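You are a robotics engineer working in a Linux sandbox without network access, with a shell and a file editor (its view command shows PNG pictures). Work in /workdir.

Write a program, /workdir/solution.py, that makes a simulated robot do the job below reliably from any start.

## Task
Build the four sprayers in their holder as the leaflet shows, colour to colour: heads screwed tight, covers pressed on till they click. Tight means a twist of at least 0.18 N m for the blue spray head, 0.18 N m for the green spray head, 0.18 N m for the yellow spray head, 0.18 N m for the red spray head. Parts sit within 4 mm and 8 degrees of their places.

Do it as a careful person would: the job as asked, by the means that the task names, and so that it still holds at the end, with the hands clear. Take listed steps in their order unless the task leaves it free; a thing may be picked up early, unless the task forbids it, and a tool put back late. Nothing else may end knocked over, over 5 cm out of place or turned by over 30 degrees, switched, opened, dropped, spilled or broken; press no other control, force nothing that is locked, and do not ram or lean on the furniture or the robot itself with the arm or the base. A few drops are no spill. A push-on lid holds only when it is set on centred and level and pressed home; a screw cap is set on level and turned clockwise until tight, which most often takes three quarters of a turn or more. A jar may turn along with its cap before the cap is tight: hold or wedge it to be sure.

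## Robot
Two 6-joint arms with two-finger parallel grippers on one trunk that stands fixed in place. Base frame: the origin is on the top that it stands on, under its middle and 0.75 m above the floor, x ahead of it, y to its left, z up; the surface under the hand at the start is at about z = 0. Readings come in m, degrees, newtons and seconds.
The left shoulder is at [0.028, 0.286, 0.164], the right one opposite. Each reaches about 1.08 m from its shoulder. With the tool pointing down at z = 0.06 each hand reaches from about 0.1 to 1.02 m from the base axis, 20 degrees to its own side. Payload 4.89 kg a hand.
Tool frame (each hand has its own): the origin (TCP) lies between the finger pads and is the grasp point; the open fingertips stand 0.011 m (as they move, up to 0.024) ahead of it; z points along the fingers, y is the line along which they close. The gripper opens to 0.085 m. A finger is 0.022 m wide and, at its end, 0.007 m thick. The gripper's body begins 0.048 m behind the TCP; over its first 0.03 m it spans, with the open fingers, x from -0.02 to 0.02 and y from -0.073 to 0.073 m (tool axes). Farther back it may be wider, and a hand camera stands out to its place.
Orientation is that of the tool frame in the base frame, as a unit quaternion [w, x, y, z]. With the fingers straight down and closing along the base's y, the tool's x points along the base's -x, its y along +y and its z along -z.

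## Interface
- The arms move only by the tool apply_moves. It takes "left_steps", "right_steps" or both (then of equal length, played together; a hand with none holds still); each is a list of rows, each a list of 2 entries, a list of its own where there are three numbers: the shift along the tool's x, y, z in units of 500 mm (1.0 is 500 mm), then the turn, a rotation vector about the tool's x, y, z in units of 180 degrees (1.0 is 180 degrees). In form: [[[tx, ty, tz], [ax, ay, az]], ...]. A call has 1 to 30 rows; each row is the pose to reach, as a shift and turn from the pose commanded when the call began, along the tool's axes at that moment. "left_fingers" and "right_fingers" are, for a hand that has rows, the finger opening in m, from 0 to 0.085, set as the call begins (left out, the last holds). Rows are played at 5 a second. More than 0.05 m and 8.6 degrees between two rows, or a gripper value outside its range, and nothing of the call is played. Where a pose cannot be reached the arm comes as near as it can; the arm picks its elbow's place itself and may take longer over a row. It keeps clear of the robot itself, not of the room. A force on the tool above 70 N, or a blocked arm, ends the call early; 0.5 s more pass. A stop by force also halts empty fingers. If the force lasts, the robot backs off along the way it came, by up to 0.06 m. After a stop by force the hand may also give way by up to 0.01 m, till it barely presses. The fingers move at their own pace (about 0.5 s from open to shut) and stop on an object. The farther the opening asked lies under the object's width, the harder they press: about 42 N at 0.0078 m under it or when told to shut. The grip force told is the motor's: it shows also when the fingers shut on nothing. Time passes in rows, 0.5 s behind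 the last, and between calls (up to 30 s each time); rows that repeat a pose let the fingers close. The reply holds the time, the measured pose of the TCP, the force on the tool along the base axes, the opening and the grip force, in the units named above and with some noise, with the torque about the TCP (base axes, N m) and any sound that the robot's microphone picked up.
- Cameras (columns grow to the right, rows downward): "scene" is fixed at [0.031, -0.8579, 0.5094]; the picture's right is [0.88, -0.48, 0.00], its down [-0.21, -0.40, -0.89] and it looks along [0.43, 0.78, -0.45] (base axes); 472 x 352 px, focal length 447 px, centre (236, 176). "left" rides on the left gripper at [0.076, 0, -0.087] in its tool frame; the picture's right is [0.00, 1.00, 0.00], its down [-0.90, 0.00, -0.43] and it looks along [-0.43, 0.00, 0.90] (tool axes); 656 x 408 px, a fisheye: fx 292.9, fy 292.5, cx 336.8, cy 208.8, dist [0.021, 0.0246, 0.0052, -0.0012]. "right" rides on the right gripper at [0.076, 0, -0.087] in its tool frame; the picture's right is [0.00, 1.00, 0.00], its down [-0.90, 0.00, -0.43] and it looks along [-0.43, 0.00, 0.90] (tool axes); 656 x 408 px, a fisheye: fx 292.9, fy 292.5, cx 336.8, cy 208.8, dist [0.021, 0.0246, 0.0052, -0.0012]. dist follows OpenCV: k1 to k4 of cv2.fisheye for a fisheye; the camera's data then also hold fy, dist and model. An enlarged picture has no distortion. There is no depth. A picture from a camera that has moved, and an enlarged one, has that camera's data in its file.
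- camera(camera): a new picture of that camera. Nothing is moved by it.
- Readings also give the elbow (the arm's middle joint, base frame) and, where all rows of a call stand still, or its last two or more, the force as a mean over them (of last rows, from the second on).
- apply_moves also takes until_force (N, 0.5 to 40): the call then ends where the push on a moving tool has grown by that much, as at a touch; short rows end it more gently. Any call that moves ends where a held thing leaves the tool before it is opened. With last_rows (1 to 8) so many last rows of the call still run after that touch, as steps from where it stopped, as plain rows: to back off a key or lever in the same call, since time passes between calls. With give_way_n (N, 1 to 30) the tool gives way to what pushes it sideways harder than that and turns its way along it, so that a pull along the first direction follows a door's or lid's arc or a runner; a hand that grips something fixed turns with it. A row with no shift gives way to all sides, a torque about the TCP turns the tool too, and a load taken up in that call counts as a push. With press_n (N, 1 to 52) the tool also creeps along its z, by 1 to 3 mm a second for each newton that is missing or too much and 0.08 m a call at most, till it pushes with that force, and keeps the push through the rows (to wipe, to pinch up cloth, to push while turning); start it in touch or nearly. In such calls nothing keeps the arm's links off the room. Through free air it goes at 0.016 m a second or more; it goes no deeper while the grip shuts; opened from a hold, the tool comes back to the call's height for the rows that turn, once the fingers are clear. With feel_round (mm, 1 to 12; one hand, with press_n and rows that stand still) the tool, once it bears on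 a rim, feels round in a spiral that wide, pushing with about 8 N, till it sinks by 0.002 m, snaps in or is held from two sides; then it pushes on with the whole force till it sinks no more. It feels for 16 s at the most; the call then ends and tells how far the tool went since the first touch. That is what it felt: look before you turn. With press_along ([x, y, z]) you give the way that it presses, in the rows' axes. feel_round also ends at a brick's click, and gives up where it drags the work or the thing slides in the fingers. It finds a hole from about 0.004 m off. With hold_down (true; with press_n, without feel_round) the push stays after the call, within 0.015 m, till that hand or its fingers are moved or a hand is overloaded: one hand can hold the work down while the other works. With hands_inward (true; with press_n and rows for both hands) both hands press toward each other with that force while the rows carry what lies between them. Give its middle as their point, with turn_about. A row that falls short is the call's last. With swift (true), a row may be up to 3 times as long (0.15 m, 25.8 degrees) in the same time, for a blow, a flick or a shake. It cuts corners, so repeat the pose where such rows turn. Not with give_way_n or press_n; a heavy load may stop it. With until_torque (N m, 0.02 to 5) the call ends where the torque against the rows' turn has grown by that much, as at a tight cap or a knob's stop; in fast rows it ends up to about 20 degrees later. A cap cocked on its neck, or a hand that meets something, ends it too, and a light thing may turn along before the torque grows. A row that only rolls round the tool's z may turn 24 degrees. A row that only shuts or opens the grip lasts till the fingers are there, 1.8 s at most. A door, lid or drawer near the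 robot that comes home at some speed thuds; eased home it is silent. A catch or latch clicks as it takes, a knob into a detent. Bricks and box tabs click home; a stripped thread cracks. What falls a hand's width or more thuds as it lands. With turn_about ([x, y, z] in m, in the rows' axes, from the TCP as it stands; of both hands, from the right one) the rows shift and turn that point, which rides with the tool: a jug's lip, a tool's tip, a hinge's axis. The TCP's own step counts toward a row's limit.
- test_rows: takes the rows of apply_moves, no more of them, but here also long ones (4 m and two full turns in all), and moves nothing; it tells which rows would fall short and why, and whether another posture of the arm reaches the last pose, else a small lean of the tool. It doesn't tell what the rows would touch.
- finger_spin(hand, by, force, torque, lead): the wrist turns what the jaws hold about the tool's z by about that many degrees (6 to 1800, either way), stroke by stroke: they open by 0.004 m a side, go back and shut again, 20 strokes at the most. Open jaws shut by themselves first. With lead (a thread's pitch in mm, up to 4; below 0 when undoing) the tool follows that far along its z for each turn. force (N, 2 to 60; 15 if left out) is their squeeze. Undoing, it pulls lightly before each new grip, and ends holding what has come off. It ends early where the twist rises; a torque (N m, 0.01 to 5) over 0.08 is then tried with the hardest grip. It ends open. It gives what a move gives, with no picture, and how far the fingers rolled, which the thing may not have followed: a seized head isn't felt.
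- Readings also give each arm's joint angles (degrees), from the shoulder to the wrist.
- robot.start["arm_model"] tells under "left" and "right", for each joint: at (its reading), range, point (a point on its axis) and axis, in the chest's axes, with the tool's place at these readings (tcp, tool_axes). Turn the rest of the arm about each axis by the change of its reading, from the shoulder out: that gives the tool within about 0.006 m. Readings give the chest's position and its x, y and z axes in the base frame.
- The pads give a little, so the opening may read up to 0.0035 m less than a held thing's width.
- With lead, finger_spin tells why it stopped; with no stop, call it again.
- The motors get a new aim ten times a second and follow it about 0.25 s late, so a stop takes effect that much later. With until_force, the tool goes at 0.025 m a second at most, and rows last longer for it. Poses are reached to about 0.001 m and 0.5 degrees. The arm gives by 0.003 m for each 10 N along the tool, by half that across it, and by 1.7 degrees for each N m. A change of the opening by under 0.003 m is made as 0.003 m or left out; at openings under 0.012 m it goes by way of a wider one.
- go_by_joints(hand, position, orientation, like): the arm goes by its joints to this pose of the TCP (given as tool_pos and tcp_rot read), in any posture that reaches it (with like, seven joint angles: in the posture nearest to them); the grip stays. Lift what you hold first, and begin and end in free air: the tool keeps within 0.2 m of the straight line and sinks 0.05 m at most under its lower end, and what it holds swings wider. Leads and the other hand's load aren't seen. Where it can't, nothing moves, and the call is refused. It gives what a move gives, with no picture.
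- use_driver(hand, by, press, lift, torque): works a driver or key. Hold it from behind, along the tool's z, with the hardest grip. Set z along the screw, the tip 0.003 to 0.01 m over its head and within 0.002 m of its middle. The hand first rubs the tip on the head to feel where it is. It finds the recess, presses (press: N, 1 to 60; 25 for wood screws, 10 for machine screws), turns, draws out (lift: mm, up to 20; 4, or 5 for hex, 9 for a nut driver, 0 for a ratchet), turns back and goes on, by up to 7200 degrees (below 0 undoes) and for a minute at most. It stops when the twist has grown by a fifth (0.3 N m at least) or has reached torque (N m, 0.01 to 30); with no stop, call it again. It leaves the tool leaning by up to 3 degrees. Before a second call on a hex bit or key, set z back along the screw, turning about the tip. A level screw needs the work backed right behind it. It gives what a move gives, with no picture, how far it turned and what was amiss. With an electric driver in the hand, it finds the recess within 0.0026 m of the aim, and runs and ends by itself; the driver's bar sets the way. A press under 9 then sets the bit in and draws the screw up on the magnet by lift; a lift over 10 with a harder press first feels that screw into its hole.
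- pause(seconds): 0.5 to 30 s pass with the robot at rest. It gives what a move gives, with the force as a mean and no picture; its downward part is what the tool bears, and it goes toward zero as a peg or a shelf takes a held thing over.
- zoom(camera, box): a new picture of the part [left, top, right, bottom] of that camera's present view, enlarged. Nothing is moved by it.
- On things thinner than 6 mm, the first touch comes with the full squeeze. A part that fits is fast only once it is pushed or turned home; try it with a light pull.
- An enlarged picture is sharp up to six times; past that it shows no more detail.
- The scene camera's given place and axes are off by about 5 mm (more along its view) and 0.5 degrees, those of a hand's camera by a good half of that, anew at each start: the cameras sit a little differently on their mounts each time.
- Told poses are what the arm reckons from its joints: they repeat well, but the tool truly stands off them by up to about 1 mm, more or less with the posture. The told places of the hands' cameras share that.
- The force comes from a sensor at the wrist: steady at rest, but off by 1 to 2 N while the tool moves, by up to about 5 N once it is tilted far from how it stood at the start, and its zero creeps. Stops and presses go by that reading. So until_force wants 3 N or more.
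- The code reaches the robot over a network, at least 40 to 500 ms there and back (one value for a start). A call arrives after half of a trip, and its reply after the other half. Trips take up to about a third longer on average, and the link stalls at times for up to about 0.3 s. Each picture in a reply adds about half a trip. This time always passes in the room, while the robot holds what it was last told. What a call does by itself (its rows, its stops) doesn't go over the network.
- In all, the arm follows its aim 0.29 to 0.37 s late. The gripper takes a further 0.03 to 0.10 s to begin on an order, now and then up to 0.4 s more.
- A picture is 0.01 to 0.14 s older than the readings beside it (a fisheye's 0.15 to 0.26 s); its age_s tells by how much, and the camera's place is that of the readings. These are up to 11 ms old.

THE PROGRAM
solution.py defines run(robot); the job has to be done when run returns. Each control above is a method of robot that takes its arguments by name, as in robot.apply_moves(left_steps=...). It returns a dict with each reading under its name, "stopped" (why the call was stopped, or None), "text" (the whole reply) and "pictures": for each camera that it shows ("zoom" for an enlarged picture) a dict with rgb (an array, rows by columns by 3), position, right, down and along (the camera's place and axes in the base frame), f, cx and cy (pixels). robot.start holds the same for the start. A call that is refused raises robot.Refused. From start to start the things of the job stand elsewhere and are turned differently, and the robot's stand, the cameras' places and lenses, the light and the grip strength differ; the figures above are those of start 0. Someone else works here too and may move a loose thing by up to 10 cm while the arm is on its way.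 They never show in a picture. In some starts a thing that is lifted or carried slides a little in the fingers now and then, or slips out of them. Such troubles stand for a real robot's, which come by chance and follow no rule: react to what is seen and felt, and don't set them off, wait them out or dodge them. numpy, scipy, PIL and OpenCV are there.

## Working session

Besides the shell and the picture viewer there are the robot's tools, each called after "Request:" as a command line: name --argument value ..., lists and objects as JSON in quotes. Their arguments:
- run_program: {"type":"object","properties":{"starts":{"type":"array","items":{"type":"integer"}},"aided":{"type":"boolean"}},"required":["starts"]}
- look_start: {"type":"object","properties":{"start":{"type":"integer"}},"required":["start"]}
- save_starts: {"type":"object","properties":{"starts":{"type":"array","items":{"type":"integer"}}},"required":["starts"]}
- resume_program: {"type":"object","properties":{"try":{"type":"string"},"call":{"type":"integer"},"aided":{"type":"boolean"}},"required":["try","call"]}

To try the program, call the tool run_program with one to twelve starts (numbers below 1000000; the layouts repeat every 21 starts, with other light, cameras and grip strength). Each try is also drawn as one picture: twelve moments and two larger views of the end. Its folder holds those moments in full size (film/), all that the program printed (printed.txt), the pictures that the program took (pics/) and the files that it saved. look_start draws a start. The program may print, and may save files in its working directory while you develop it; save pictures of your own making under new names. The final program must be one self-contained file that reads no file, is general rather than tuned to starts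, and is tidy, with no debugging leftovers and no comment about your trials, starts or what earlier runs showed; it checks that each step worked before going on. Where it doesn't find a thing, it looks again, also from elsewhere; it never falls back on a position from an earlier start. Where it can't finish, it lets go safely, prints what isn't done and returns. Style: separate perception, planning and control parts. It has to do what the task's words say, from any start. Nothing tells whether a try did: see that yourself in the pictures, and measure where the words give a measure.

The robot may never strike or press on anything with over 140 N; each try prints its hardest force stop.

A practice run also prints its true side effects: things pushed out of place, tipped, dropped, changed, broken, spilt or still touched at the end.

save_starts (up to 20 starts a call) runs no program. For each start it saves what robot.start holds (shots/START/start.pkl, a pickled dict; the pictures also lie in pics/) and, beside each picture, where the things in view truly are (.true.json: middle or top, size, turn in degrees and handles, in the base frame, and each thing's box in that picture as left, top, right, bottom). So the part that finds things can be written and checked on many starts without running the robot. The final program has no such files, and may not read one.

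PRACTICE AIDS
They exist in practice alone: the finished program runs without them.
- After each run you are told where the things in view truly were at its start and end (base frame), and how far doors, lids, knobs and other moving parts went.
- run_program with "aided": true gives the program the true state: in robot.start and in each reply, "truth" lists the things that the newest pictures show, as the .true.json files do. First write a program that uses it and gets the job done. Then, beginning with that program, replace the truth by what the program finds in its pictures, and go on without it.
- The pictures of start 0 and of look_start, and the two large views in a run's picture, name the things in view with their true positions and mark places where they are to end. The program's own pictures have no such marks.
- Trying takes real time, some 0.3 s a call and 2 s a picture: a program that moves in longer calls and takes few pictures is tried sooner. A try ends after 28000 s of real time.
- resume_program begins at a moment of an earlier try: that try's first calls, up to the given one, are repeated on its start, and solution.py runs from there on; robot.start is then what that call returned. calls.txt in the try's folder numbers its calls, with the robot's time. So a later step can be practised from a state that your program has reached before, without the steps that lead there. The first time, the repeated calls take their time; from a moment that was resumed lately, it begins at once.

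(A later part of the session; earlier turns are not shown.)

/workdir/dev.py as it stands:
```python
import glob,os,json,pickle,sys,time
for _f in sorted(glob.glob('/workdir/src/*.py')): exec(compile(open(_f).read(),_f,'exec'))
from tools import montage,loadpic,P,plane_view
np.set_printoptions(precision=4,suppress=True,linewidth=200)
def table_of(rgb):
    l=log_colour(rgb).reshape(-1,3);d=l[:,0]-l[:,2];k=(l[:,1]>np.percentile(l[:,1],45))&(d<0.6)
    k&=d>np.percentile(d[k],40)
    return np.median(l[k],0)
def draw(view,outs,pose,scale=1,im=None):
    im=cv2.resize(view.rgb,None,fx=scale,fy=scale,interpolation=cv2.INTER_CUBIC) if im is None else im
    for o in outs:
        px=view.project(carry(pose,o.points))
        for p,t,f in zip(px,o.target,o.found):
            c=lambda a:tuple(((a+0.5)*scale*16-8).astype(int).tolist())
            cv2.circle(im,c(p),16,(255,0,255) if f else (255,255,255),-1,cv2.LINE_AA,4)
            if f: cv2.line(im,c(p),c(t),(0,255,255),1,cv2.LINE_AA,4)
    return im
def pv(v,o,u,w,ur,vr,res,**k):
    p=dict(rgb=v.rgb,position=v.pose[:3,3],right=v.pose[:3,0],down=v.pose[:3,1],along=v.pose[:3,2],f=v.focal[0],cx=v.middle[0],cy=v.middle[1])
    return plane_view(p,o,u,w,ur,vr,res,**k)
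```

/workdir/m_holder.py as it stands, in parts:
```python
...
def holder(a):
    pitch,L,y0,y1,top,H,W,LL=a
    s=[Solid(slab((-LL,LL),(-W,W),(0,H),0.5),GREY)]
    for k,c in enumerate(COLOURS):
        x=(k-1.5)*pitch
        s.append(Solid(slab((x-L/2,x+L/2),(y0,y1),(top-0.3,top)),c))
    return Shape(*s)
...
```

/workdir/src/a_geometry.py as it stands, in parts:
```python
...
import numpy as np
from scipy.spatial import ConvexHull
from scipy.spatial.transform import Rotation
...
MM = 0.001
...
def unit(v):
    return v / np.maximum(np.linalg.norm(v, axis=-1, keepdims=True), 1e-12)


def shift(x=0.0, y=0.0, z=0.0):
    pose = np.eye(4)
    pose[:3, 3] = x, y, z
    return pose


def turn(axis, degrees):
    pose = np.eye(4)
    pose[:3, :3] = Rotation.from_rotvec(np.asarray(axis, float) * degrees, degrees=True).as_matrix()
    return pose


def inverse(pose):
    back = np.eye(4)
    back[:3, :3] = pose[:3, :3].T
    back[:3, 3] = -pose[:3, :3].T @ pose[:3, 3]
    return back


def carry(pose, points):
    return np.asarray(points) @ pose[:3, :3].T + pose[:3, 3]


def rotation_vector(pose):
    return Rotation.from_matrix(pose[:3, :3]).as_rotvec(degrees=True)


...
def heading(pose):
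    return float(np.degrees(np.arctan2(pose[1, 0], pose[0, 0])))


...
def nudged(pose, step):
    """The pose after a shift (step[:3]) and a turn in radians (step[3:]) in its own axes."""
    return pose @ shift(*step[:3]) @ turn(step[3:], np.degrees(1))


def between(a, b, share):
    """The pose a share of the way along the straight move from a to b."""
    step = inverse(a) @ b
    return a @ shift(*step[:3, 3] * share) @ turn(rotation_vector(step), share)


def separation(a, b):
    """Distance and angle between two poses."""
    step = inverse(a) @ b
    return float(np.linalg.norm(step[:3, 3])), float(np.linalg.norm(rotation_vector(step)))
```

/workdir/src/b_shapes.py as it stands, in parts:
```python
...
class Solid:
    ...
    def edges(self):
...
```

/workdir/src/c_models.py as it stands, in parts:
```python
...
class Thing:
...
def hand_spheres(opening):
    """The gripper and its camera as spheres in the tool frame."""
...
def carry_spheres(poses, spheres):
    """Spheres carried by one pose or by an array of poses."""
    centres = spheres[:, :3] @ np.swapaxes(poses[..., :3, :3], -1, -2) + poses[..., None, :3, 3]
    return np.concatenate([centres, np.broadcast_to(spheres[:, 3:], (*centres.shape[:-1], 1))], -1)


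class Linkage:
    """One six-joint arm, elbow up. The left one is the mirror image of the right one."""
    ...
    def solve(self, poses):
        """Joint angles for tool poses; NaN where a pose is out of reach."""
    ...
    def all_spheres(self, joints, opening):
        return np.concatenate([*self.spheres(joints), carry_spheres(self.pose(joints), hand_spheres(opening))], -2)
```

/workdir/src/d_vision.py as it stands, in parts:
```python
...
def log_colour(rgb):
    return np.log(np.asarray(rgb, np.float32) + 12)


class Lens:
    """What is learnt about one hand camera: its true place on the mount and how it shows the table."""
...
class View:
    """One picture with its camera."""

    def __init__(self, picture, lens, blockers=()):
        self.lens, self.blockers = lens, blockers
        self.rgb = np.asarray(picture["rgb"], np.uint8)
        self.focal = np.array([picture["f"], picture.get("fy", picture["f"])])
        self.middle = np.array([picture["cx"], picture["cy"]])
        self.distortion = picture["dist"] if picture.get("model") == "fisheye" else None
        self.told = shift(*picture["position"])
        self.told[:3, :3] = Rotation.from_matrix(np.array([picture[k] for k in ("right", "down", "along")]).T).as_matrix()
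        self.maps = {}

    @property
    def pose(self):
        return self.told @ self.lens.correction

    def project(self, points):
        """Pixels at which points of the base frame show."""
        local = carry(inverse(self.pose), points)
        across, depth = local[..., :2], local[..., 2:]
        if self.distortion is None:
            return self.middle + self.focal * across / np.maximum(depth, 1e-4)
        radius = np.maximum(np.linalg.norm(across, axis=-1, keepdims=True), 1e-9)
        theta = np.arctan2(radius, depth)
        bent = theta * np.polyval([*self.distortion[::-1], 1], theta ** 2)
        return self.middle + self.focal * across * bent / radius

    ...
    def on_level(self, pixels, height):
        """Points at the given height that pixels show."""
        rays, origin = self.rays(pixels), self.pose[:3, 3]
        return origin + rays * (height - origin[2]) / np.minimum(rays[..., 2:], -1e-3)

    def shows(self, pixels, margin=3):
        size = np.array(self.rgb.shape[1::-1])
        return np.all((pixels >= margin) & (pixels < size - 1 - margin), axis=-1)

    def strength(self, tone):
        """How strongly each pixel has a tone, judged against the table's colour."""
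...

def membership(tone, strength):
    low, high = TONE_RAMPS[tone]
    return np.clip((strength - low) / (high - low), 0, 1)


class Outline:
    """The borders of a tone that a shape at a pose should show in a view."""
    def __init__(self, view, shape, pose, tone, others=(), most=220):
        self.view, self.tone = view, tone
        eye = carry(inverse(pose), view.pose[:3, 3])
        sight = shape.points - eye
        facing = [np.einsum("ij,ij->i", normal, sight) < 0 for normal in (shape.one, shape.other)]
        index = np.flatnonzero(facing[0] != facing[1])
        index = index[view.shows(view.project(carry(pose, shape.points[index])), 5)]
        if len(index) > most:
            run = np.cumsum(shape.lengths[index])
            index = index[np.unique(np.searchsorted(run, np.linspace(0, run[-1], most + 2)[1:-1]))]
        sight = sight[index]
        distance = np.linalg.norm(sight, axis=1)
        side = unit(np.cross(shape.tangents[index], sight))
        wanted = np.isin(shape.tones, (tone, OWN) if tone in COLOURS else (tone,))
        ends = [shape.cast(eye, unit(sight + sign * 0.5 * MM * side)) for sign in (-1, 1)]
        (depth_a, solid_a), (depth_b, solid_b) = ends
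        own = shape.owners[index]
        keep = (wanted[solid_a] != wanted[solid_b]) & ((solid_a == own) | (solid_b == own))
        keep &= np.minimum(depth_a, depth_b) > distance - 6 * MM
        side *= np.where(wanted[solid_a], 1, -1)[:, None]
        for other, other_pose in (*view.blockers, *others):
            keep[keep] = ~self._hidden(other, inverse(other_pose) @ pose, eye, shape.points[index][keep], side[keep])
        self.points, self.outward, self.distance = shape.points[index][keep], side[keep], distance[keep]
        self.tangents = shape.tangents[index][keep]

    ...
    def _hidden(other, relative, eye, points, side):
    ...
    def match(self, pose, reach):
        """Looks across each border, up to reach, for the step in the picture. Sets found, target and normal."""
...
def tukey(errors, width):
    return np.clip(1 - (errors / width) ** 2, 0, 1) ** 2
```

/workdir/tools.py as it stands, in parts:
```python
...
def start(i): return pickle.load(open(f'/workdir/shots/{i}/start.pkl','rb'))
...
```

```bash
cd /workdir; python - <<'E'
p='src/a_geometry.py';s=open(p).read()
s=s.replace("from scipy.spatial import ConvexHull","from scipy.sparse.csgraph import dijkstra\nfrom scipy.spatial import ConvexHull")
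s=s.replace('''def between(a, b, share):''','''def adjoint(pose):
    """Turns a small step (see nudged) of a frame at this pose into the same step of the outer frame."""
    rotation = pose[:3, :3]
    return np.block([[rotation, np.cross(pose[:3, 3], rotation.T).T], [np.zeros((3, 3)), rotation]])


def pointing_down(x, y, z, yaw=0.0):
    """A tool pose with the fingers straight down and the camera looking toward the given heading."""
    return shift(x, y, z) @ turn(Z, yaw) @ np.diag([-1.0, 1, -1, 1])


def between(a, b, share):''')
s+='''

def straight(a, b, step, swing=8.0):
    """Poses along the straight move from a to b, at most step and swing apart, without a."""
    distance, angle = separation(a, b)
    count = int(max(distance / step, angle / swing)) + 1
    return [between(a, b, (k + 1) / count) for k in range(count)]
'''
open(p,'w').write(s)

p='src/d_vision.py';s=open(p).read()
s=s.replace('''    def __init__(self, picture, lens, blockers=()):
        self.lens, self.blockers = lens, blockers
''','''    def __init__(self, picture, lens, robot_spheres):
        self.lens = lens
''')
s=s.replace('''        self.maps = {}
''','''        self.maps = {}
        self.open = self._uncovered(robot_spheres)

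    def _uncovered(self, spheres):
        """The pixels that no part of the robot covers."""
        sight = spheres[:, :3] - self.pose[:3, 3]
        ahead = sight @ self.pose[:3, 2] > spheres[:, 3] + 0.01
        spheres, sight = spheres[ahead], unit(sight[ahead])
        one = unit(np.cross(sight, self.pose[:3, 0]))
        angles = np.linspace(0, 2 * np.pi, 12, endpoint=False)[:, None, None]
        rims = spheres[:, :3] + (1.15 * spheres[:, 3:] + MM) * (np.cos(angles) * one + np.sin(angles) * np.cross(sight, one))
        mask = np.ones(self.rgb.shape[:2], np.uint8)
        for rim in np.swapaxes(self.project(rims), 0, 1):
            cv2.fillConvexPoly(mask, np.clip(rim, -5000, 5000).astype(np.int32), 0)
        return mask.astype(bool)
''')
s=s.replace('''        size = np.array(self.rgb.shape[1::-1])
        return np.all((pixels >= margin) & (pixels < size - 1 - margin), axis=-1)
''','''        size = np.array(self.rgb.shape[1::-1])
        column, row = np.moveaxis(np.clip(pixels, 0, size - 1).astype(int), -1, 0)
        return np.all((pixels >= margin) & (pixels < size - 1 - margin), axis=-1) & self.open[row, column]
''')
s=s.replace("for other, other_pose in (*view.blockers, *others):\n            keep[keep] = ~self._hidden(other, inverse(other_pose) @ pose,","for other in others:\n            keep[keep] = ~self._hidden(other.kind.shape, inverse(other.pose) @ pose,")
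s=s.replace('''

def membership(tone, strength):''','''
    def mask(self, tone):
        return (membership(tone, self.strength(tone)) > 0.5) & self.open


def patches(mask, least=12):
    """The middle and the area of each connected patch of a mask."""
    _, _, stats, middles = cv2.connectedComponentsWithStats(mask.astype(np.uint8))
    return [(middle, area) for middle, area in zip(middles[1:], stats[1:, cv2.CC_STAT_AREA]) if area >= least]


def membership(tone, strength):''')
open(p,'w').write(s)
E
cat > src/e_fit.py <<'E'


def outlines_of(thing, pose, views, others, reach):
    """The thing's outlines at a pose, matched to the pictures."""
    shape = thing.kind.shape
    centre = carry(pose, shape.centre)
    outlines = []
    for view in views:
        eye = view.pose[:3, 3]
        sight = unit(centre - eye)
        near = [other for other in others if other is not thing and other.pose is not None
                and np.linalg.norm(np.cross(other.centre - eye, sight)) < other.kind.shape.radius + shape.radius]
        outlines += [Outline(view, shape, pose, tone, near).match(pose, reach) for tone in thing.tones]
    return [outline for outline in outlines if len(outline.points)]


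def evidence(outline, pose, reach):
    """Slopes and errors of an outline's matches, scaled by how far they can be trusted."""
    errors = outline.errors(pose)
    noise = 0.15 * MM + 0.5 / outline.scale
    weights = outline.found * tukey(errors, reach + 2 * noise) * min(1, 40 / len(errors))
    trust = np.sqrt(weights) / noise
    return outline.slopes(pose) * trust[:, None], errors * trust


def agreement(outline, pose):
    """How many points of an outline the picture bears out."""
    return int((outline.found & (np.abs(outline.errors(pose)) < 0.7 * MM + 1 / outline.scale)).sum())


def leeway(shifts, turns):
    """How far a fit may be expected to move a pose: shifts in mm and turns in degrees."""
    return np.r_[np.multiply(shifts, MM), np.radians(turns)]


Fit = namedtuple("Fit", "pose agreed expected")


def fit(thing, pose, views, others, pivot, spread, reaches):
    """Fits a thing's outline to the pictures by moving it, within the spread, in the axes of the pivot."""
    first, moved, outlines = pose, np.zeros(6), []
    for reach in np.multiply(reaches, MM):
        outlines = outlines_of(thing, pose, views, others, reach)
        for narrowing in (1.5, 0.8, 0.5) if outlines else ():
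            slopes, errors = map(np.concatenate, zip(*(evidence(o, pose, narrowing * reach) for o in outlines)))
            slopes = slopes @ adjoint(inverse(pose) @ nudged(pivot, moved))
            moved += np.linalg.solve(slopes.T @ slopes + np.diag(spread ** -2), slopes.T @ errors - moved / spread ** 2)
            pose = nudged(pivot, moved) @ inverse(pivot) @ first
    agreed, expected = np.zeros((2, len(views)), int)
    for outline in outlines:
        agreed[views.index(outline.view)] += agreement(outline, pose)
        expected[views.index(outline.view)] += len(outline.points)
    return Fit(pose, agreed, expected)


def table_colour(views):
    """The usual colour of the middle of the table in some views of one camera."""
    grid = np.stack(np.meshgrid(np.linspace(0.1, 0.42, 30), np.linspace(-0.4, 0.4, 60), 0), -1).reshape(-1, 3)
    samples = []
    for view in views:
        pixels = view.project(grid)
        column, row = pixels[view.shows(pixels)].astype(int).T
        samples.append(log_colour(view.rgb[row, column]))
    samples = np.concatenate(samples)
    return np.median(samples[samples[:, 1] > np.percentile(samples[:, 1], 40)], axis=0)


def spot_holder(views):
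    """A rough pose of the holder from patches that lie as its colour strips do, or None."""
    guesses = []
    for view in views:
        marks = [(k, view.on_level(middle, 0.039)) for k, colour in enumerate(COLOURS)
                 for middle, _ in patches(view.mask(colour), 100)]
        for (i, a), (j, b) in itertools.combinations(marks, 2):
            if i < j and abs(np.linalg.norm(b - a) - (j - i) * POCKET_PITCH) < 6 * MM:
                pose = shift(*a) @ turn(Z, np.degrees(np.arctan2(*(b - a)[1::-1])))
                guesses.append(pose @ shift(*-HOLDER.shape.solids[2 + i].centre))
    ends = np.array([carry(pose, [0.2 * X, -0.2 * X]) for pose in guesses])
    votes = [(np.linalg.norm(ends - pair, axis=2).max(1) < 0.015).sum() for pair in ends]
    return guesses[np.argmax(votes)] if max(votes, default=0) >= 5 else None


def calibrate(lens, views, holder, others=()):
    """Finds how a camera truly sits on its hand, together with the holder's pose, from the colour strips."""
    spread = np.r_[leeway((4, 4, 4), (0.6, 0.6, 0.6)), leeway((50, 50, 0.01), (0.001, 0.001, 10))]
    for reach in np.array([9, 6, 3, 1.5, 1.5]) * MM:
        outlines = outlines_of(holder, holder.pose, views, others, reach)
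        for narrowing in (1.5, 0.8, 0.5):
            rows, errors = [], []
            for outline in outlines:
                slopes, error = evidence(outline, holder.pose, narrowing * reach)
                rows.append(np.c_[-slopes @ adjoint(inverse(holder.pose) @ outline.view.pose), slopes])
                errors.append(error)
            rows, errors = np.concatenate(rows), np.concatenate(errors)
            moved = np.r_[lens.correction[:3, 3], np.radians(rotation_vector(lens.correction)), np.zeros(6)]
            step = np.linalg.solve(rows.T @ rows + np.diag(spread ** -2), rows.T @ errors - moved / spread ** 2)
            lens.correction, holder.pose = nudged(lens.correction, step[:6]), nudged(holder.pose, step[6:])
    return sum(agreement(outline, holder.pose) for outline in outlines) / sum(len(outline.points) for outline in outlines)
E
cat > src/g_planning.py <<'E'


# ======================================================================
# Planning
# ======================================================================

# An obstacle: a box about the origin of its pose, with rounded upright edges, grown by pad.
Box = namedtuple("Box", "pose half corner pad", defaults=(0.0, 0.0))

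FAR = 0.04          # gaps wider than this are not told apart
TRAVEL_GAP = 0.025  # kept from everything on the way from place to place
ARM_PAD = 0.012     # the arm keeps this much farther from things than the hand does


def block(x, y, z, pad=0.0, frame=np.eye(4)):
    low, high = np.array([x, y, z], float).T
    return Box(frame @ shift(*(low + high) / 2), (high - low) / 2, 0.0, pad)


def boxes_of(shape, pose):
    return [Box(pose @ shift(*solid.centre), solid.half, solid.corner) for solid in shape.solids]


def boxes_round(spheres, pad=0.0):
    return [Box(shift(*sphere[:3]), np.zeros(3), 0.0, sphere[3] + pad) for sphere in spheres]


MAST = [Box(shift(z=0.05), np.array([0.053, 0.053, 0.05]), 0.053, 0.002),
        block((-0.12, 0.088), (-0.03, 0.03), (0.07, 0.105), 0.004),
        block((-0.02, 0.02), (-0.02, 0.02), (0, 0.9), 0.015, shift(z=0.1) @ turn(Y, -14)),
        block((-0.3, -0.05), (-0.08, 0.08), (0.8, 1.0))]


def room(world):
    """The furniture, and the space that is left alone because it is not looked into."""
    boxes = [*MAST, block((-2, 2), (world.wall, 2), (-1, 2)), block((-2, -0.3), (-2, 2), (-1, 2)),
             block((-2, 2), (-2, -0.72), (-1, 0.38))]
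    if world.leaflet is None:
        return boxes + [block((0.45, 2), (-2, 2), (-1, 0.27))]
    across = (-0.212, 0.212)
    return boxes + [block((0, 0.1), across, (0, 0.312), 0.004, world.leaflet @ turn(Y, 30)),
                    block((0, 0.2), across, (0, 0.004), 0.002, world.leaflet),
                    block((0.2, 2), (-2, 2), (-1, 0.28), 0.0, world.leaflet)]


class Obstacles:
    def __init__(self, boxes):
        poses, self.half, self.corner, self.pad = map(np.array, zip(*boxes))
        self.axes, self.centres = poses[:, :3, :3], poses[:, :3, 3]
        self.extent = np.einsum("bij,bj->bi", np.abs(self.axes), self.half) + self.pad[:, None] + FAR

    def gap(self, spheres):
        """The least distance from each set of spheres (sets x spheres x 4) to any box, at most FAR."""
        centres, radii = spheres[..., :3], spheres[..., 3:]
        low, high = (centres - radii).min(1)[:, None], (centres + radii).max(1)[:, None]
        sets, box = np.nonzero(np.all((low < self.centres + self.extent) & (high > self.centres - self.extent), -1))
        beyond = np.abs((centres[sets] - self.centres[box, None]) @ self.axes[box]) - self.half[box, None]
        corner = self.corner[box, None]
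        level = self._outside(beyond[..., 0] + corner, beyond[..., 1] + corner) - corner
        distance = (self._outside(level, beyond[..., 2]) - radii[sets, :, 0]).min(1) - self.pad[box]
        gaps = np.full(len(spheres), FAR)
        np.minimum.at(gaps, sets, distance)
        return gaps

    @staticmethod
    def _outside(a, b):
        return np.hypot(np.maximum(a, 0), np.maximum(b, 0)) + np.minimum(np.maximum(a, b), 0)


def sphere_gap(a, b):
    """The least distance between two sets of spheres, for each of their leading rows."""
    squares = (a[..., :3] ** 2).sum(-1)[..., None] + (b[..., :3] ** 2).sum(-1)[..., None, :]
    distance = np.sqrt(np.maximum(squares - 2 * a[..., :3] @ np.swapaxes(b[..., :3], -1, -2), 0))
    return (distance - a[..., 3, None] - b[..., None, :, 3]).min((-1, -2))


@lru_cache(maxsize=None)
def skin(kind):
    """Small spheres that cover a part."""
    points = np.concatenate([np.linspace(*solid.hull.edges[:2], 12).reshape(-1, 3) for solid in kind.shape.solids])
    points = points[np.unique(np.round(points / 0.014), axis=0, return_index=True)[1]]
    return np.c_[points, np.full(len(points), 3 * MM)]


def hand_with(opening, kind=None, held=None):
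    """The hand as spheres, with a part that it holds at the given pose in the tool frame."""
    hand = hand_spheres(round(opening, 3))
    return hand if kind is None else np.concatenate([hand, carry_spheres(held, skin(kind))])


class Space:
    """Where one arm can be and go among some obstacles."""

    def __init__(self, linkage, boxes):
        self.linkage, self.obstacles = linkage, Obstacles(boxes)

    def gaps(self, joints, hand, table_pad=0.0):
        """The least distance to anything, the arm itself included, for each row of joint angles."""
        upper, fore, wrist = self.linkage.spheres(joints)
        hand = carry_spheres(self.linkage.pose(joints), hand)
        links = np.min([self.obstacles.gap(part) for part in (upper[:, 3:], fore, wrist)], axis=0)
        links = np.minimum(links, wrist[..., 2].min(1) - 0.05)
        own = np.minimum(sphere_gap(hand, np.concatenate([upper, fore], 1)), sphere_gap(wrist, upper) + 0.005)
        table = (hand[..., 2] - hand[..., 3]).min(1) - table_pad
        return np.min([self.obstacles.gap(hand), links - ARM_PAD, own - 0.005, table], axis=0)

    def along(self, poses, hand, table_pad=0.0):
        """The least gap along a run of tool poses; minus infinity if the arm cannot follow it."""
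        joints = self.linkage.solve(poses)
        if not np.all(np.abs(np.diff(joints, axis=0, prepend=joints[:1])) < 40):
            return -np.inf
        return self.gaps(joints, hand, table_pad).min()

    def route(self, start, goal, hand):
        """Joint angles to pass through in straight lines from start to goal, or None."""
        ends = np.array([start, goal])
        points, allowed = self.linkage.pose(ends)[:, :3, 3], self.gaps(ends, hand) - 2 * MM

        def free(joints):
            away = np.linalg.norm(self.linkage.pose(joints)[:, None, :3, 3] - points, axis=2)
            needed = np.minimum((allowed + 0.2 * np.maximum(away - 0.02, 0)).min(1), TRAVEL_GAP)
            return self.gaps(joints, hand) >= needed

        def passable(a, b):
            return free(np.linspace(a, b, int(np.abs(a - b).max() / 1.5) + 2)).all()

        if passable(start, goal):
            return [start, goal]
        nodes = self._waypoints(ends)
        nodes = np.concatenate([ends, nodes[free(nodes)]])
        cost = np.linalg.norm((nodes[:, None] - nodes) * [1, 1.5, 1, 0.4, 0.4, 0.2], axis=2) + 15
        known = set()
        for _ in range(400):
            previous = dijkstra(cost, indices=1, return_predecessors=True)[1]
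            if previous[0] < 0:
                break
            path = [0]
            while path[-1] != 1:
                path.append(previous[path[-1]])
            for a, b in zip(path, path[1:]):
                if (a, b) not in known and not passable(nodes[a], nodes[b]):
                    cost[a, b] = cost[b, a] = 0
                    break
                known.add((a, b))
            else:
                return list(nodes[path])
        return None

    def _waypoints(self, ends):
        """Postures worth passing through: above both ends, and with the fingers down over the table."""
        poses = [shift(z=rise) @ pose for pose in self.linkage.pose(ends) for rise in (0.05, 0.12, 0.22)]
        poses += [pointing_down(x, y, z) for x in (0.2, 0.33, 0.46) for y in np.linspace(-0.45, 0.45, 7) for z in (0.3, 0.45)]
        nodes = self.linkage.solve(poses)
        nodes[6:, 5] = ends[:, 5].mean()
        return nodes[np.isfinite(nodes[:, 0])]


def tool_path(linkage, corners):
    """Tool poses, each within one row of the last, along straight lines through joint space."""
    poses = []
    for a, b in zip(corners, corners[1:]):
        fine = linkage.pose(np.linspace(a, b, 41))
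        steps = np.array([separation(p, q) for p, q in zip(fine, fine[1:])]) / [0.04, 7.5]
        rows = np.r_[0, np.cumsum(np.maximum(steps.max(1), np.abs(a - b).max() / 40 / 10) + 1e-6)]
        shares = np.interp(np.linspace(0, rows[-1], int(rows[-1]) + 2)[1:], rows, np.linspace(0, 1, 41))
        poses += [*linkage.pose(a + shares[:, None] * (b - a)), fine[-1]]
    return poses


# Postures in which an arm can wait out of the other one's way.
RESTS = np.array([[pan, lift, bend, lift + bend, 90, 0] for pan in range(-90, 151, 15)
                  for lift, bend in ((0, 85), (-20, 85), (-30, 115), (-5, 50))], float)
E
cat > src/h_control.py <<'E'


# ======================================================================
# Control
# ======================================================================

class Trouble(Exception):
    """A step did not go as planned."""


class Link:
    """The robot, with its latest readings."""

    def __init__(self, robot):
        self.robot, self.readings = robot, robot.start

    def call(self, control, **arguments):
        try:
            self.readings = getattr(self.robot, control)(**arguments)
        except self.robot.Refused as refusal:
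            raise Trouble(f"{control} was refused: {refusal}") from None
        return self.readings


class Arm:
    """Moves one arm through given tool poses and takes pictures with its camera."""

    CAMERA = shift(0.076, 0, -0.087) @ turn(Y, -25.5) @ turn(Z, 90)
    FOCAL, MIDDLE, SIZE = 293, np.array([336, 208]), np.array([656, 408])

    def __init__(self, link, side):
        self.link, self.side = link, side
        self.linkage, self.lens = Linkage(side, link.readings), Lens()
        self.load = None   # the part in the fingers
        self.held = None   # its pose in the tool frame

    def reading(self, name):
        return np.array(self.link.readings[f"{self.side}_{name}"], float)

    @property
    def pose(self):
        pose = shift(*self.reading("tool_pos"))
        pose[:3, :3] = Rotation.from_quat(np.roll(self.reading("tcp_rot"), -1)).as_matrix()
        return pose

    @property
    def joints(self):
        return np.delete(self.reading("joint angles"), 2)

    @property
    def opening(self):
        return float(np.clip(self.reading("gripper_width"), 0, 0.085))

    @property
    def hand(self):
        return hand_with(self.opening, self.load and self.load.kind, self.held)

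    @property
    def spheres(self):
        return self.linkage.all_spheres(self.joints, round(self.opening, 3))

    def play(self, poses, fingers=None, **options):
        """Goes through the poses, one a row, and tells why the robot stopped early, or None."""
        poses = list(poses)
        while poses:
            back, rows = inverse(self.pose), []
            while poses and len(rows) < 30 and separation(self.pose, poses[0])[1] < 170:
                step = back @ poses.pop(0)
                rows.append([(step[:3, 3] / 0.5).tolist(), (rotation_vector(step) / 180).tolist()])
            arguments = {f"{self.side}_steps": rows, **options}
            if fingers is not None:
                arguments[f"{self.side}_fingers"] = float(fingers)
            stopped = self.link.call("apply_moves", **arguments)["stopped"]
            if stopped:
                return stopped
        return None

    def move(self, poses, fingers=None):
        """Goes through the poses in free air."""
        stopped = self.play(poses, fingers)
        distance, angle = separation(self.pose, poses[-1])
        if stopped or distance > 0.012 or angle > 4:
            raise Trouble(f"the {self.side} arm did not arrive: {stopped or 'it fell short'}")

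    def line(self, target, step=0.035, fingers=None, settle=0):
        self.move(straight(self.pose, target, step) + [target] * settle, fingers)

    def zoom_box(self, point, field):
        """The box of the camera's picture that shows a field of view (degrees) round a point."""
        x, y, z = carry(inverse(self.pose @ self.CAMERA), point)
        middle = self.MIDDLE + self.FOCAL * np.arctan2(np.hypot(x, y), z) * unit(np.array([x, y]))
        half = self.FOCAL * np.radians(field) / 2 * self.SIZE / self.SIZE[0]
        middle = np.clip(middle, half + 1, self.SIZE - half - 1)
        return [*(middle - half).tolist(), *(middle + half).tolist()]
E
cat > build.py <<'E'
import glob,sys
src=''.join(open(f).read() for f in sorted(glob.glob('/workdir/src/*.py')))
for extra in sys.argv[1:]: src+='\n\n'+open(extra).read()
open('/workdir/solution.py','w').write(src)
print(len(src.splitlines()),'lines')
E
cat > exp/survey.py <<'E'
import pickle,time
class W: wall=0.53;leaflet=None
def run(robot):
    link=Link(robot);arms={s:Arm(link,s) for s in('right','left')};w=W()
    sp=arms['left'].spheres;w.wall=max(0.53,(sp[:,1]+sp[:,3]).max())
    shots=[]
    def go(a,goal):
        o=[b for b in arms.values() if b is not a][0]
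        S=Space(a.linkage,room(w)+[block((0.15,2),(-0.33,0.33),(0,0.16))]+boxes_round(o.spheres,0.02))
        r=S.route(a.joints,goal,a.hand)
        if r is None: raise Trouble('no route')
        p=tool_path(a.linkage,r);a.move(p+p[-1:]);print(a.side,len(r),len(p),link.readings['time_s'],np.round(separation(a.pose,p[-1]),4))
    def shot(a,pt,field=58):
        pic=link.call('zoom',camera=a.side,box=a.zoom_box(pt,field))['pictures']['zoom']
        sp=np.concatenate([b.spheres for b in arms.values()])
        shots.append((a.side,pic,sp));return View(pic,a.lens,sp)
    for a in arms.values(): a.line(shift(z=0.45-a.pose[2,3])@a.pose)
    rest=np.array([0,-20,85,65,90,0.])
    go(arms['left'],rest)
    for a in arms.values():
        s=a.linkage.mirror[1];views=[]
        for x,y,yaw in ((0.40,-0.10,90),(0.42,-0.30,0),(0.28,-0.16,-80),(0.38,-0.30,-155)):
            go(a,a.linkage.solve(pointing_down(x,y*s,0.45,yaw*s)))
            for side in(-1,1): views.append(shot(a,carry(a.pose,(0.02,0.27*side,0.45))))
        a.lens.table=table_colour(views)
        h=Thing(HOLDER,pose=spot_holder(views));print('spot',h.pose[:3,3],heading(h.pose))
        print(calibrate(a.lens,views,h),h.pose[:3,3],heading(h.pose),a.lens.correction[:3,3]/MM,rotation_vector(a.lens.correction))
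        for yaw in(-90,90):
            p=carry(h.pose,(0,-0.02,0.24));T=pointing_down(*p,yaw*s)@shift(-0.04,0,0)
            go(a,a.linkage.solve(T));views.append(shot(a,carry(h.pose,(0,-0.03,0.04)),66))
        print(calibrate(a.lens,views,h),h.pose[:3,3],heading(h.pose),a.lens.correction[:3,3]/MM,rotation_vector(a.lens.correction))
        if a.side=='right': go(a,rest)
    pickle.dump(shots,open('shots.pkl','wb'))
E
cat > t.py <<'E'
from dev import *
from tools import start
exec(open('exp/survey.py').read())
print(Arm.CAMERA)
for i in range(20):
    s=start(i);w=W();L={k:Linkage(k,s) for k in('right','left')};q={k:np.delete(s[k+'_joint angles'],2) for k in L}
    sp=L['left'].all_spheres(q['left'],0.085);w.wall=max(0.53,(sp[:,1]+sp[:,3]).max())
    for k in L: T=L[k].pose(q[k]);T[2,3]=0.45;q[k]=L[k].solve(T)
    out=[];t=time.time()
    def go(k,g):
        o='left' if k=='right' else 'right'
        S=Space(L[k],room(w)+[block((0.15,2),(-0.33,0.33),(0,0.16))]+boxes_round(L[o].all_spheres(q[o],0.085),0.02))
        r=S.route(q[k],g,hand_with(0.085));out.append((r and len(r),round(S.gaps(g[None],hand_with(0.085))[0]*1000)));q[k]=g
    rest=np.array([0,-20,85,65,90,0.]);go('left',rest)
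    for k in L:
        m=L[k].mirror[1]
        for x,y,yaw in ((0.40,-0.10,90),(0.42,-0.30,0),(0.28,-0.16,-80),(0.38,-0.30,-155)): go(k,L[k].solve(pointing_down(x,y*m,0.45,yaw*m)))
        for yaw in(-90,90): go(k,L[k].solve(pointing_down(0.25,0.05,0.24,yaw*m)@shift(-0.04,0,0)))
        go(k,rest)
    if i in(0,13,14,19) or any(o[0] is None for o in out): print(i,round(w.wall,3),out,time.time()-t)
E
python t.py
```

```text
[[ 0.     -0.9026 -0.4305  0.076 ]
 [ 1.      0.      0.      0.    ]
 [ 0.     -0.4305  0.9026 -0.087 ]
 [ 0.      0.      0.      1.    ]]
0 0.53 [(None, 12), (2, 28), (2, 6), (2, 28), (2, 6), (2, 28), (2, 28), (2, 12), (None, 18), (3, 6), (2, -38), (2, 6), (2, -48), (2, -2), (None, 12)] 0.3431689739227295
1 0.53 [(None, 12), (2, 28), (2, 6), (2, 28), (2, 6), (2, 28), (2, 28), (2, 12), (None, 18), (3, 6), (2, -38), (2, 5), (2, -48), (2, -2), (None, 12)] 0.273301362991333
2 0.53 [(None, 12), (2, 28), (2, 6), (2, 28), (2, 6), (2, 28), (2, 28), (2, 12), (None, 18), (3, 6), (2, -38), (2, 6), (2, -48), (2, -2), (None, 12)] 0.26758909225463867
3 0.53 [(None, 12), (2, 28), (2, 6), (2, 28), (2, 6), (2, 28), (2, 28), (2, 12), (None, 19), (3, 6), (2, -37), (2, 5), (2, -48), (2, -2), (None, 12)] 0.27545785903930664
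4 0.53 [(None, 12), (2, 28), (2, 6), (2, 28), (2, 6), (2, 28), (2, 28), (2, 12), (None, 18), (3, 6), (2, -38), (2, 5), (2, -48), (2, -2), (None, 12)] 0.25600433349609375
5 0.53 [(None, 12), (2, 28), (2, 6), (2, 28), (2, 5), (2, 28), (2, 28), (2, 12), (None, 18), (3, 6), (2, -38), (2, 5), (2, -48), (2, -2), (None, 12)] 0.25877928733825684
6 0.53 [(3, 12), (2, 28), (2, 6), (2, 28), (2, 5), (2, 28), (2, 28), (2, 12), (None, 18), (3, 6), (2, -38), (2, 5), (2, -48), (2, -2), (None, 12)] 0.2709925174713135
7 0.53 [(None, 12), (2, 28), (2, 6), (2, 28), (2, 6), (2, 28), (2, 28), (2, 12), (None, 18), (3, 6), (2, -38), (2, 6), (2, -48), (2, -2), (None, 12)] 0.2614893913269043
8 0.53 [(None, 12), (2, 28), (2, 6), (2, 28), (2, 5), (2, 28), (2, 28), (2, 12), (None, 18), (3, 6), (2, -38), (2, 6), (2, -48), (2, -2), (None, 12)] 0.25832509994506836
9 0.53 [(None, 12), (2, 28), (2, 6), (2, 28), (2, 5), (2, 28), (2, 28), (2, 12), (None, 18), (3, 6), (2, -38), (2, 6), (2, -48), (2, -2), (None, 12)] 0.31722187995910645
10 0.53 [(None, 12), (2, 28), (2, 6), (2, 28), (2, 6), (2, 28), (2, 28), (2, 12), (None, 18), (3, 6), (2, -38), (2, 6), (2, -48), (2, -2), (None, 12)] 0.28243041038513184
11 0.53 [(3, 12), (2, 28), (2, 6), (2, 28), (2, 5), (2, 28), (2, 28), (2, 12), (None, 18), (3, 6), (2, -38), (2, 6), (2, -48), (2, -2), (None, 12)] 0.24457812309265137
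12 0.53 [(None, 12), (2, 28), (2, 6), (2, 28), (2, 6), (2, 28), (2, 28), (2, 12), (None, 18), (3, 6), (2, -38), (2, 5), (2, -48), (2, -2), (None, 12)] 0.349808931350708
13 0.633 [(2, 12), (2, 28), (2, 6), (2, 28), (2, 6), (2, 28), (2, 28), (2, 12), (2, 28), (2, 6), (2, 28), (2, 6), (2, 28), (2, 28), (2, 12)] 0.15242719650268555
14 0.53 [(3, 12), (2, 28), (2, 6), (2, 28), (2, 5), (2, 28), (2, 28), (2, 12), (None, 18), (3, 6), (2, -38), (2, 5), (2, -48), (2, -2), (None, 12)] 0.25858187675476074
15 0.53 [(None, 12), (2, 28), (2, 6), (2, 28), (2, 6), (2, 28), (2, 28), (2, 12), (None, 18), (3, 6), (2, -38), (2, 6), (2, -48), (2, -2), (None, 12)] 0.3225522041320801
16 0.53 [(None, 12), (2, 28), (2, 6), (2, 28), (2, 5), (2, 28), (2, 28), (2, 12), (None, 18), (3, 6), (2, -38), (2, 5), (2, -48), (2, -2), (None, 12)] 0.4281432628631592
17 0.53 [(None, 12), (2, 28), (2, 6), (2, 28), (2, 5), (2, 28), (2, 28), (2, 12), (None, 18), (3, 6), (2, -38), (2, 6), (2, -48), (2, -2), (None, 12)] 0.414813756942749
18 0.53 [(None, 12), (2, 28), (2, 6), (2, 28), (2, 5), (2, 28), (2, 28), (2, 12), (None, 18), (3, 6), (2, -38), (2, 5), (2, -48), (2, -2), (None, 12)] 0.437091588973999
19 0.686 [(None, 12), (2, 28), (2, 6), (2, 28), (2, 6), (2, 28), (2, 28), (2, 12), (2, 28), (2, 6), (2, 28), (2, 5), (2, 28), (2, 28), (2, 12)] 0.2907733917236328
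```

```bash
cd /workdir; python - <<'E'
p='src/g_planning.py';s=open(p).read()
s=s.replace('''        """The least distance to anything, the arm itself included, for each row of joint angles."""''','''        """The hand's distance from the nearest thing for each row of joint angles; below zero if a link is too near."""''')
s=s.replace('''        links = np.minimum(links, wrist[..., 2].min(1) - 0.05)
        own = np.minimum(sphere_gap(hand, np.concatenate([upper, fore], 1)), sphere_gap(wrist, upper) + 0.005)
        table = (hand[..., 2] - hand[..., 3]).min(1) - table_pad
        return np.min([self.obstacles.gap(hand), links - ARM_PAD, own - 0.005, table], axis=0)
''','''        links = np.min([links, wrist[..., 2].min(1) - 0.06, sphere_gap(wrist, upper),
                        sphere_gap(hand, np.concatenate([upper, fore], 1))], axis=0) - LINK_GAP
        gaps = np.minimum(self.obstacles.gap(hand), (hand[..., 2] - hand[..., 3]).min(1) - table_pad)
        return np.where(links < 0, np.minimum(links, gaps), gaps)
''')
s=s.replace("ARM_PAD = 0.012     # the arm keeps this much farther from things than the hand does","LINK_GAP = 0.012    # kept between the arm's links and everything")
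open(p,'w').write(s)
for p in ('exp/survey.py','t.py'):
    s=open(p).read()
    s=s.replace("((0.40,-0.10,90),(0.42,-0.30,0),(0.28,-0.16,-80),(0.38,-0.30,-155))","POSES").replace("pointing_down(x,y*s,0.45,yaw*s)","pointing_down(x,y*s,0.42,yaw*s)@turn(Y,pitch)").replace("pointing_down(x,y*m,0.45,yaw*m)","pointing_down(x,y*m,0.42,yaw*m)@turn(Y,pitch)").replace("for x,y,yaw in POSES","for x,y,yaw,pitch in POSES").replace("block((0.15,2),","block((0.2,2),")
    s=s.replace("class W:","POSES=((0.44,-0.08,90,0),(0.45,-0.32,0,0),(0.33,-0.22,-90,-15),(0.36,-0.27,-155,-12))\nclass W:")
    s=s.replace("for yaw in(-90,90): go(k,L[k].solve(pointing_down(0.25,0.05,0.24,yaw*m)@shift(-0.04,0,0)))","for yaw in(-90,90): go(k,L[k].solve(pointing_down(0.25,-0.1*m,0.24,yaw*m)@shift(-0.04,0,0)))")
    s=s.replace("rest=np.array([0,-20,85,65,90,0.])","rest=np.array([0,-10,80,70,90,0.])")
    s=s.replace("p=carry(h.pose,(0,-0.02,0.24))","p=carry(h.pose,(-0.05,0,0.23))").replace("shot(a,carry(h.pose,(0,-0.03,0.04)),66)","shot(a,carry(h.pose,(-0.05,-0.03,0.04)),66)")
    s=s.replace("pointing_down(0.25,-0.1*m,0.24,yaw*m)","pointing_down(0.3,0.0,0.23,yaw*m)")
    open(p,'w').write(s)
E
python t.py | tail -n +5
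```

```text
0 0.53 [(2, 40), (2, 40), (2, 40), (2, 40), (2, 40), (2, 40), (2, 40), (3, 40), (2, 40), (2, 40), (2, -19), (2, 40), (3, 40), (2, 40), (3, 40)] 0.21903443336486816
13 0.633 [(2, 40), (2, 40), (2, 40), (2, 40), (2, 40), (2, 40), (2, 40), (3, 40), (2, 40), (2, 40), (2, 40), (2, 40), (2, 40), (2, 40), (3, 40)] 0.20682048797607422
14 0.53 [(2, 40), (2, 40), (2, 40), (2, 40), (2, 40), (2, 40), (2, 40), (3, 40), (2, 40), (2, 40), (2, -19), (2, 40), (3, 40), (2, 40), (3, 40)] 0.21777796745300293
19 0.686 [(2, 40), (2, 40), (2, 40), (2, 40), (2, 40), (2, 40), (2, 40), (3, 40), (2, 40), (2, 40), (2, 40), (2, 40), (2, 40), (2, 40), (3, 40)] 0.2043774127960205
```

```bash
cd /workdir; sed -i 's/(0.33,-0.22,-90,-15)/(0.38,-0.24,-90,-8)/' exp/survey.py; python - <<'E'
p='/workdir/exp/survey.py';s=open(p).read()
s=s.replace("        r=S.route(a.joints,goal,a.hand)\n","        if not S.gaps(goal[None],a.hand)[0]>0.01: print('skip');return\n        r=S.route(a.joints,goal,a.hand)\n")
s=s.replace(";print(a.side,len(r),len(p),link.readings['time_s'],np.round(separation(a.pose,p[-1]),4))","")
s=s.replace(";print('spot',h.pose[:3,3],heading(h.pose))","")
s=s.replace("print(calibrate(a.lens,views,h),h.pose[:3,3],heading(h.pose),a.lens.correction[:3,3]/MM,rotation_vector(a.lens.correction))","print(np.r_[calibrate(a.lens,views,h),h.pose[:2,3]/MM,heading(h.pose),a.lens.correction[:3,3]/MM,rotation_vector(a.lens.correction)].round(2).tolist())")
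open(p,'w').write(s)
E
python t.py | tail -n 4; python build.py exp/survey.py
```

```text
0 0.53 [(2, 40), (2, 40), (2, 40), (2, 40), (2, 40), (2, 40), (2, 40), (3, 40), (2, 40), (2, 40), (2, 40), (2, 40), (3, 40), (2, 40), (3, 40)] 0.22820806503295898
13 0.633 [(2, 40), (2, 40), (2, 40), (2, 40), (2, 40), (2, 40), (2, 40), (3, 40), (2, 40), (2, 40), (2, 40), (2, 40), (2, 40), (2, 40), (3, 40)] 0.13770151138305664
14 0.53 [(2, 40), (2, 40), (2, 40), (2, 40), (2, 40), (2, 40), (2, 40), (3, 40), (2, 40), (2, 40), (2, 40), (2, 40), (3, 40), (2, 40), (3, 40)] 0.14531159400939941
19 0.686 [(2, 40), (2, 40), (2, 40), (2, 40), (2, 40), (2, 40), (2, 40), (3, 40), (2, 40), (2, 40), (2, 40), (2, 40), (2, 40), (2, 40), (3, 40)] 0.18357348442077637
1032 lines
```

Request:
run_program --starts '[9,4]'

```text
start 9: the program crashed; ended at 11 s after 5 calls; force stops 0; side effects: none; picture: runs/018_start9/film.png
truly, at the start (base frame, m): blue label bottle middle [0.267, -0.061, 0.073], turned 42.0 degrees; blue neck ring middle [0.258, -0.156, 0.006], turned 124.0 degrees; dip tube middle [0.267, -0.38, 0.083], turned -90.0 degrees; green label bottle middle [0.422, 0.07, 0.073], turned -21.0 degrees; green neck ring middle [0.467, -0.206, 0.006], turned -163.0 degrees; dip tube middle [0.336, -0.38, 0.083], turned -90.0 degrees; yellow label bottle middle [0.431, -0.538, 0.073], turned -96.0 degrees; yellow neck ring middle [0.221, -0.256, 0.006], turned -150.0 degrees; dip tube middle [0.403, -0.38, 0.083], turned -90.0 degrees; red label bottle middle [0.431, -0.05, 0.073], turned -103.0 degrees; red neck ring middle [0.47, -0.445, 0.006], turned 94.0 degrees; dip tube middle [0.472, -0.38, 0.083], turned -90.0 degrees; blue spray head middle [0.394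, 0.178, 0.029], turned 86.0 degrees; blue pump cover middle [0.095, 0.177, 0.008], turned 130.0 degrees; green spray head middle [0.295, 0.234, 0.037], turned -56.0 degrees; green pump cover middle [0.38, 0.336, 0.008], turned 110.0 degrees
truly, at the end (base frame, m): blue label bottle middle [0.267, -0.061, 0.073], turned 42.0 degrees; blue neck ring middle [0.258, -0.156, 0.006], turned 124.0 degrees; dip tube middle [0.267, -0.38, 0.083], turned -90.0 degrees; green label bottle middle [0.422, 0.07, 0.073], turned -21.0 degrees; green neck ring middle [0.467, -0.206, 0.006], turned -163.0 degrees; dip tube middle [0.336, -0.38, 0.083], turned -90.0 degrees; yellow label bottle middle [0.431, -0.538, 0.073], turned -96.0 degrees; yellow neck ring middle [0.221, -0.256, 0.006], turned -150.0 degrees; dip tube middle [0.403, -0.38, 0.083], turned -90.0 degrees; red label bottle middle [0.431, -0.05, 0.073], turned -103.0 degrees; red neck ring middle [0.47, -0.445, 0.006], turned 94.0 degrees; dip tube middle [0.472, -0.38, 0.083], turned -90.0 degrees; blue spray head middle [0.394, 0.178, 0.029], turned 86.0 degrees; blue pump cover middle [0.095, 0.177, 0.008], turned 130.0 degrees; green spray head middle [0.295, 0.234, 0.037], turned -56.0 degrees; green pump cover middle [0.38, 0.336, 0.008], turned 110.0 degrees
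Traceback (most recent call last):
  File "solution.py", line 1023, in run
    for side in(-1,1): views.append(shot(a,carry(a.pose,(0.02,0.27*side,0.45))))
                                    ~~~~^^^^^^^^^^^^^^^^^^^^^^^^^^^^^^^^^^^^^^^
  File "solution.py", line 1014, in shot
    sp=np.concatenate([b.spheres for b in arms.values()])
                       ^^^^^^^^^
  File "solution.py", line 961, in spheres
    return self.linkage.all_spheres(self.joints, round(self.opening, 3))
                                    ^^^^^^^^^^^
  File "solution.py", line 949, in joints
    return np.delete(self.reading("joint angles"), 2)
                     ~~~~~~~~~~~~^^^^^^^^^^^^^^^^
  File "solution.py", line 939, in reading
    return np.array(self.link.readings[f"{self.side}_{name}"], float)
                    ~~~~~~~~~~~~~~~~~~^^^^^^^^^^^^^^^^^^^^^^^
KeyError: 'right_joint angles'

start 4: the program crashed; ended at 9 s after 5 calls; force stops 0; side effects: none; picture: runs/018_start4/film.png
truly, at the start (base frame, m): blue label bottle middle [0.446, -0.218, 0.073], turned -88.0 degrees; blue neck ring middle [0.099, 0.035, 0.006], turned 131.0 degrees; dip tube middle [0.267, -0.33, 0.083], turned -90.0 degrees; green label bottle middle [0.46, -0.068, 0.073], turned 92.0 degrees; green neck ring middle [0.165, -0.29, 0.006], turned -61.0 degrees; dip tube middle [0.336, -0.33, 0.083], turned -90.0 degrees; yellow label bottle middle [0.352, -0.429, 0.073], turned 77.0 degrees; yellow neck ring middle [0.162, -0.222, 0.006], turned 91.0 degrees; dip tube middle [0.403, -0.33, 0.083], turned -90.0 degrees; red label bottle middle [0.566, -0.299, 0.073], turned 161.0 degrees; red neck ring middle [0.235, -0.061, 0.006], turned -123.0 degrees; dip tube middle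 [0.472, -0.331, 0.083], turned -90.0 degrees; blue spray head middle [0.531, 0.401, 0.029], turned 12.0 degrees; blue pump cover middle [0.252, 0.051, 0.008], turned 33.0 degrees; green spray head middle [0.185, 0.282, 0.015], turned 99.0 degrees; green pump cover middle [0.435, 0.052, 0.008], turned 88.0 degrees
truly, at the end (base frame, m): blue label bottle middle [0.446, -0.218, 0.073], turned -88.0 degrees; blue neck ring middle [0.099, 0.035, 0.006], turned 131.0 degrees; dip tube middle [0.267, -0.33, 0.083], turned -90.0 degrees; green label bottle middle [0.46, -0.068, 0.073], turned 92.0 degrees; green neck ring middle [0.165, -0.29, 0.006], turned -61.0 degrees; dip tube middle [0.336, -0.33, 0.083], turned -90.0 degrees; yellow label bottle middle [0.352, -0.429, 0.073], turned 77.0 degrees; yellow neck ring middle [0.162, -0.222, 0.006], turned 91.0 degrees; dip tube middle [0.403, -0.33, 0.083], turned -90.0 degrees; red label bottle middle [0.566, -0.299, 0.073], turned 161.0 degrees; red neck ring middle [0.235, -0.061, 0.006], turned -123.0 degrees; dip tube middle [0.472, -0.331, 0.083], turned -90.0 degrees; blue spray head middle [0.531, 0.401, 0.029], turned 12.0 degrees; blue pump cover middle [0.252, 0.051, 0.008], turned 33.0 degrees; green spray head middle [0.185, 0.282, 0.015], turned 99.0 degrees; green pump cover middle [0.435, 0.052, 0.008], turned 88.0 degrees
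Traceback (most recent call last):
  File "solution.py", line 1023, in run
    for side in(-1,1): views.append(shot(a,carry(a.pose,(0.02,0.27*side,0.45))))
                                    ~~~~^^^^^^^^^^^^^^^^^^^^^^^^^^^^^^^^^^^^^^^
  File "solution.py", line 1014, in shot
    sp=np.concatenate([b.spheres for b in arms.values()])
                       ^^^^^^^^^
  File "solution.py", line 961, in spheres
    return self.linkage.all_spheres(self.joints, round(self.opening, 3))
                                    ^^^^^^^^^^^
  File "solution.py", line 949, in joints
    return np.delete(self.reading("joint angles"), 2)
                     ~~~~~~~~~~~~^^^^^^^^^^^^^^^^
  File "solution.py", line 939, in reading
    return np.array(self.link.readings[f"{self.side}_{name}"], float)
                    ~~~~~~~~~~~~~~~~~~^^^^^^^^^^^^^^^^^^^^^^^
KeyError: 'right_joint angles'
```

```bash
cd /workdir; ls runs/018*
```

```text
runs/018_start4:
calls.txt
film
film.png
pics
printed.txt
solution.py

runs/018_start9:
calls.txt
film
film.png
pics
printed.txt
solution.py
```

```bash
cd /workdir; python - <<'E'
p='src/h_control.py';s=open(p).read()
s=s.replace("self.robot, self.readings = robot, robot.start","self.robot, self.readings = robot, dict(robot.start)")
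s=s.replace("            self.readings = getattr(self.robot, control)(**arguments)","            reply = getattr(self.robot, control)(**arguments)")
s=s.replace("from None\n        return self.readings","from None\n        self.readings.update(reply)\n        return reply")
open(p,'w').write(s)
E
python build.py exp/survey.py
```

```text
1033 lines
```

Request:
run_program --starts '[9]'

```text
start 9: the program ran to its end; ended at 79 s after 38 calls; force stops 0; side effects: none; picture: runs/019_start9/film.png
truly, at the start (base frame, m): blue label bottle middle [0.267, -0.061, 0.073], turned 42.0 degrees; blue neck ring middle [0.258, -0.156, 0.006], turned 124.0 degrees; dip tube middle [0.267, -0.38, 0.083], turned -90.0 degrees; green label bottle middle [0.422, 0.07, 0.073], turned -21.0 degrees; green neck ring middle [0.467, -0.206, 0.006], turned -163.0 degrees; dip tube middle [0.336, -0.38, 0.083], turned -90.0 degrees; yellow label bottle middle [0.431, -0.538, 0.073], turned -96.0 degrees; yellow neck ring middle [0.221, -0.256, 0.006], turned -150.0 degrees; dip tube middle [0.403, -0.38, 0.083], turned -90.0 degrees; red label bottle middle [0.431, -0.05, 0.073], turned -103.0 degrees; red neck ring middle [0.47, -0.445, 0.006], turned 94.0 degrees; dip tube middle [0.472, -0.38, 0.083], turned -90.0 degrees; blue spray head middle [0.394, 0.178, 0.029], turned 86.0 degrees; blue pump cover middle [0.095, 0.177, 0.008], turned 130.0 degrees; green spray head middle [0.295, 0.234, 0.037], turned -56.0 degrees; green pump cover middle [0.38, 0.336, 0.008], turned 110.0 degrees
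truly, at the end (base frame, m): blue label bottle middle [0.267, -0.061, 0.073], turned 42.0 degrees; blue neck ring middle [0.258, -0.156, 0.006], turned 124.0 degrees; dip tube middle [0.267, -0.38, 0.083], turned -90.0 degrees; green label bottle middle [0.422, 0.07, 0.073], turned -21.0 degrees; green neck ring middle [0.467, -0.206, 0.006], turned -163.0 degrees; dip tube middle [0.336, -0.38, 0.083], turned -90.0 degrees; yellow label bottle middle [0.431, -0.538, 0.073], turned -96.0 degrees; yellow neck ring middle [0.221, -0.256, 0.006], turned -150.0 degrees; dip tube middle [0.403, -0.38, 0.083], turned -90.0 degrees; red label bottle middle [0.431, -0.05, 0.073], turned -103.0 degrees; red neck ring middle [0.47, -0.445, 0.006], turned 94.0 degrees; dip tube middle [0.472, -0.38, 0.083], turned -90.0 degrees; blue spray head middle [0.394, 0.178, 0.029], turned 86.0 degrees; blue pump cover middle [0.095, 0.177, 0.008], turned 130.0 degrees; green spray head middle [0.295, 0.234, 0.037], turned -56.0 degrees; green pump cover middle [0.38, 0.336, 0.008], turned 110.0 degrees
[1.0, 344.54, -71.85, -89.83, -0.19, 1.51, -0.77, -0.04, 0.18, 0.13]
[1.0, 344.77, -71.26, -89.95, -0.32, 1.51, -1.24, -0.06, 0.14, 0.22]
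[1.0, 343.07, -70.03, -90.07, 0.94, -1.73, 2.03, 0.07, -0.15, -0.14]
[1.0, 343.73, -70.65, -89.95, 0.28, -0.57, 1.72, 0.2, -0.03, -0.22]
```

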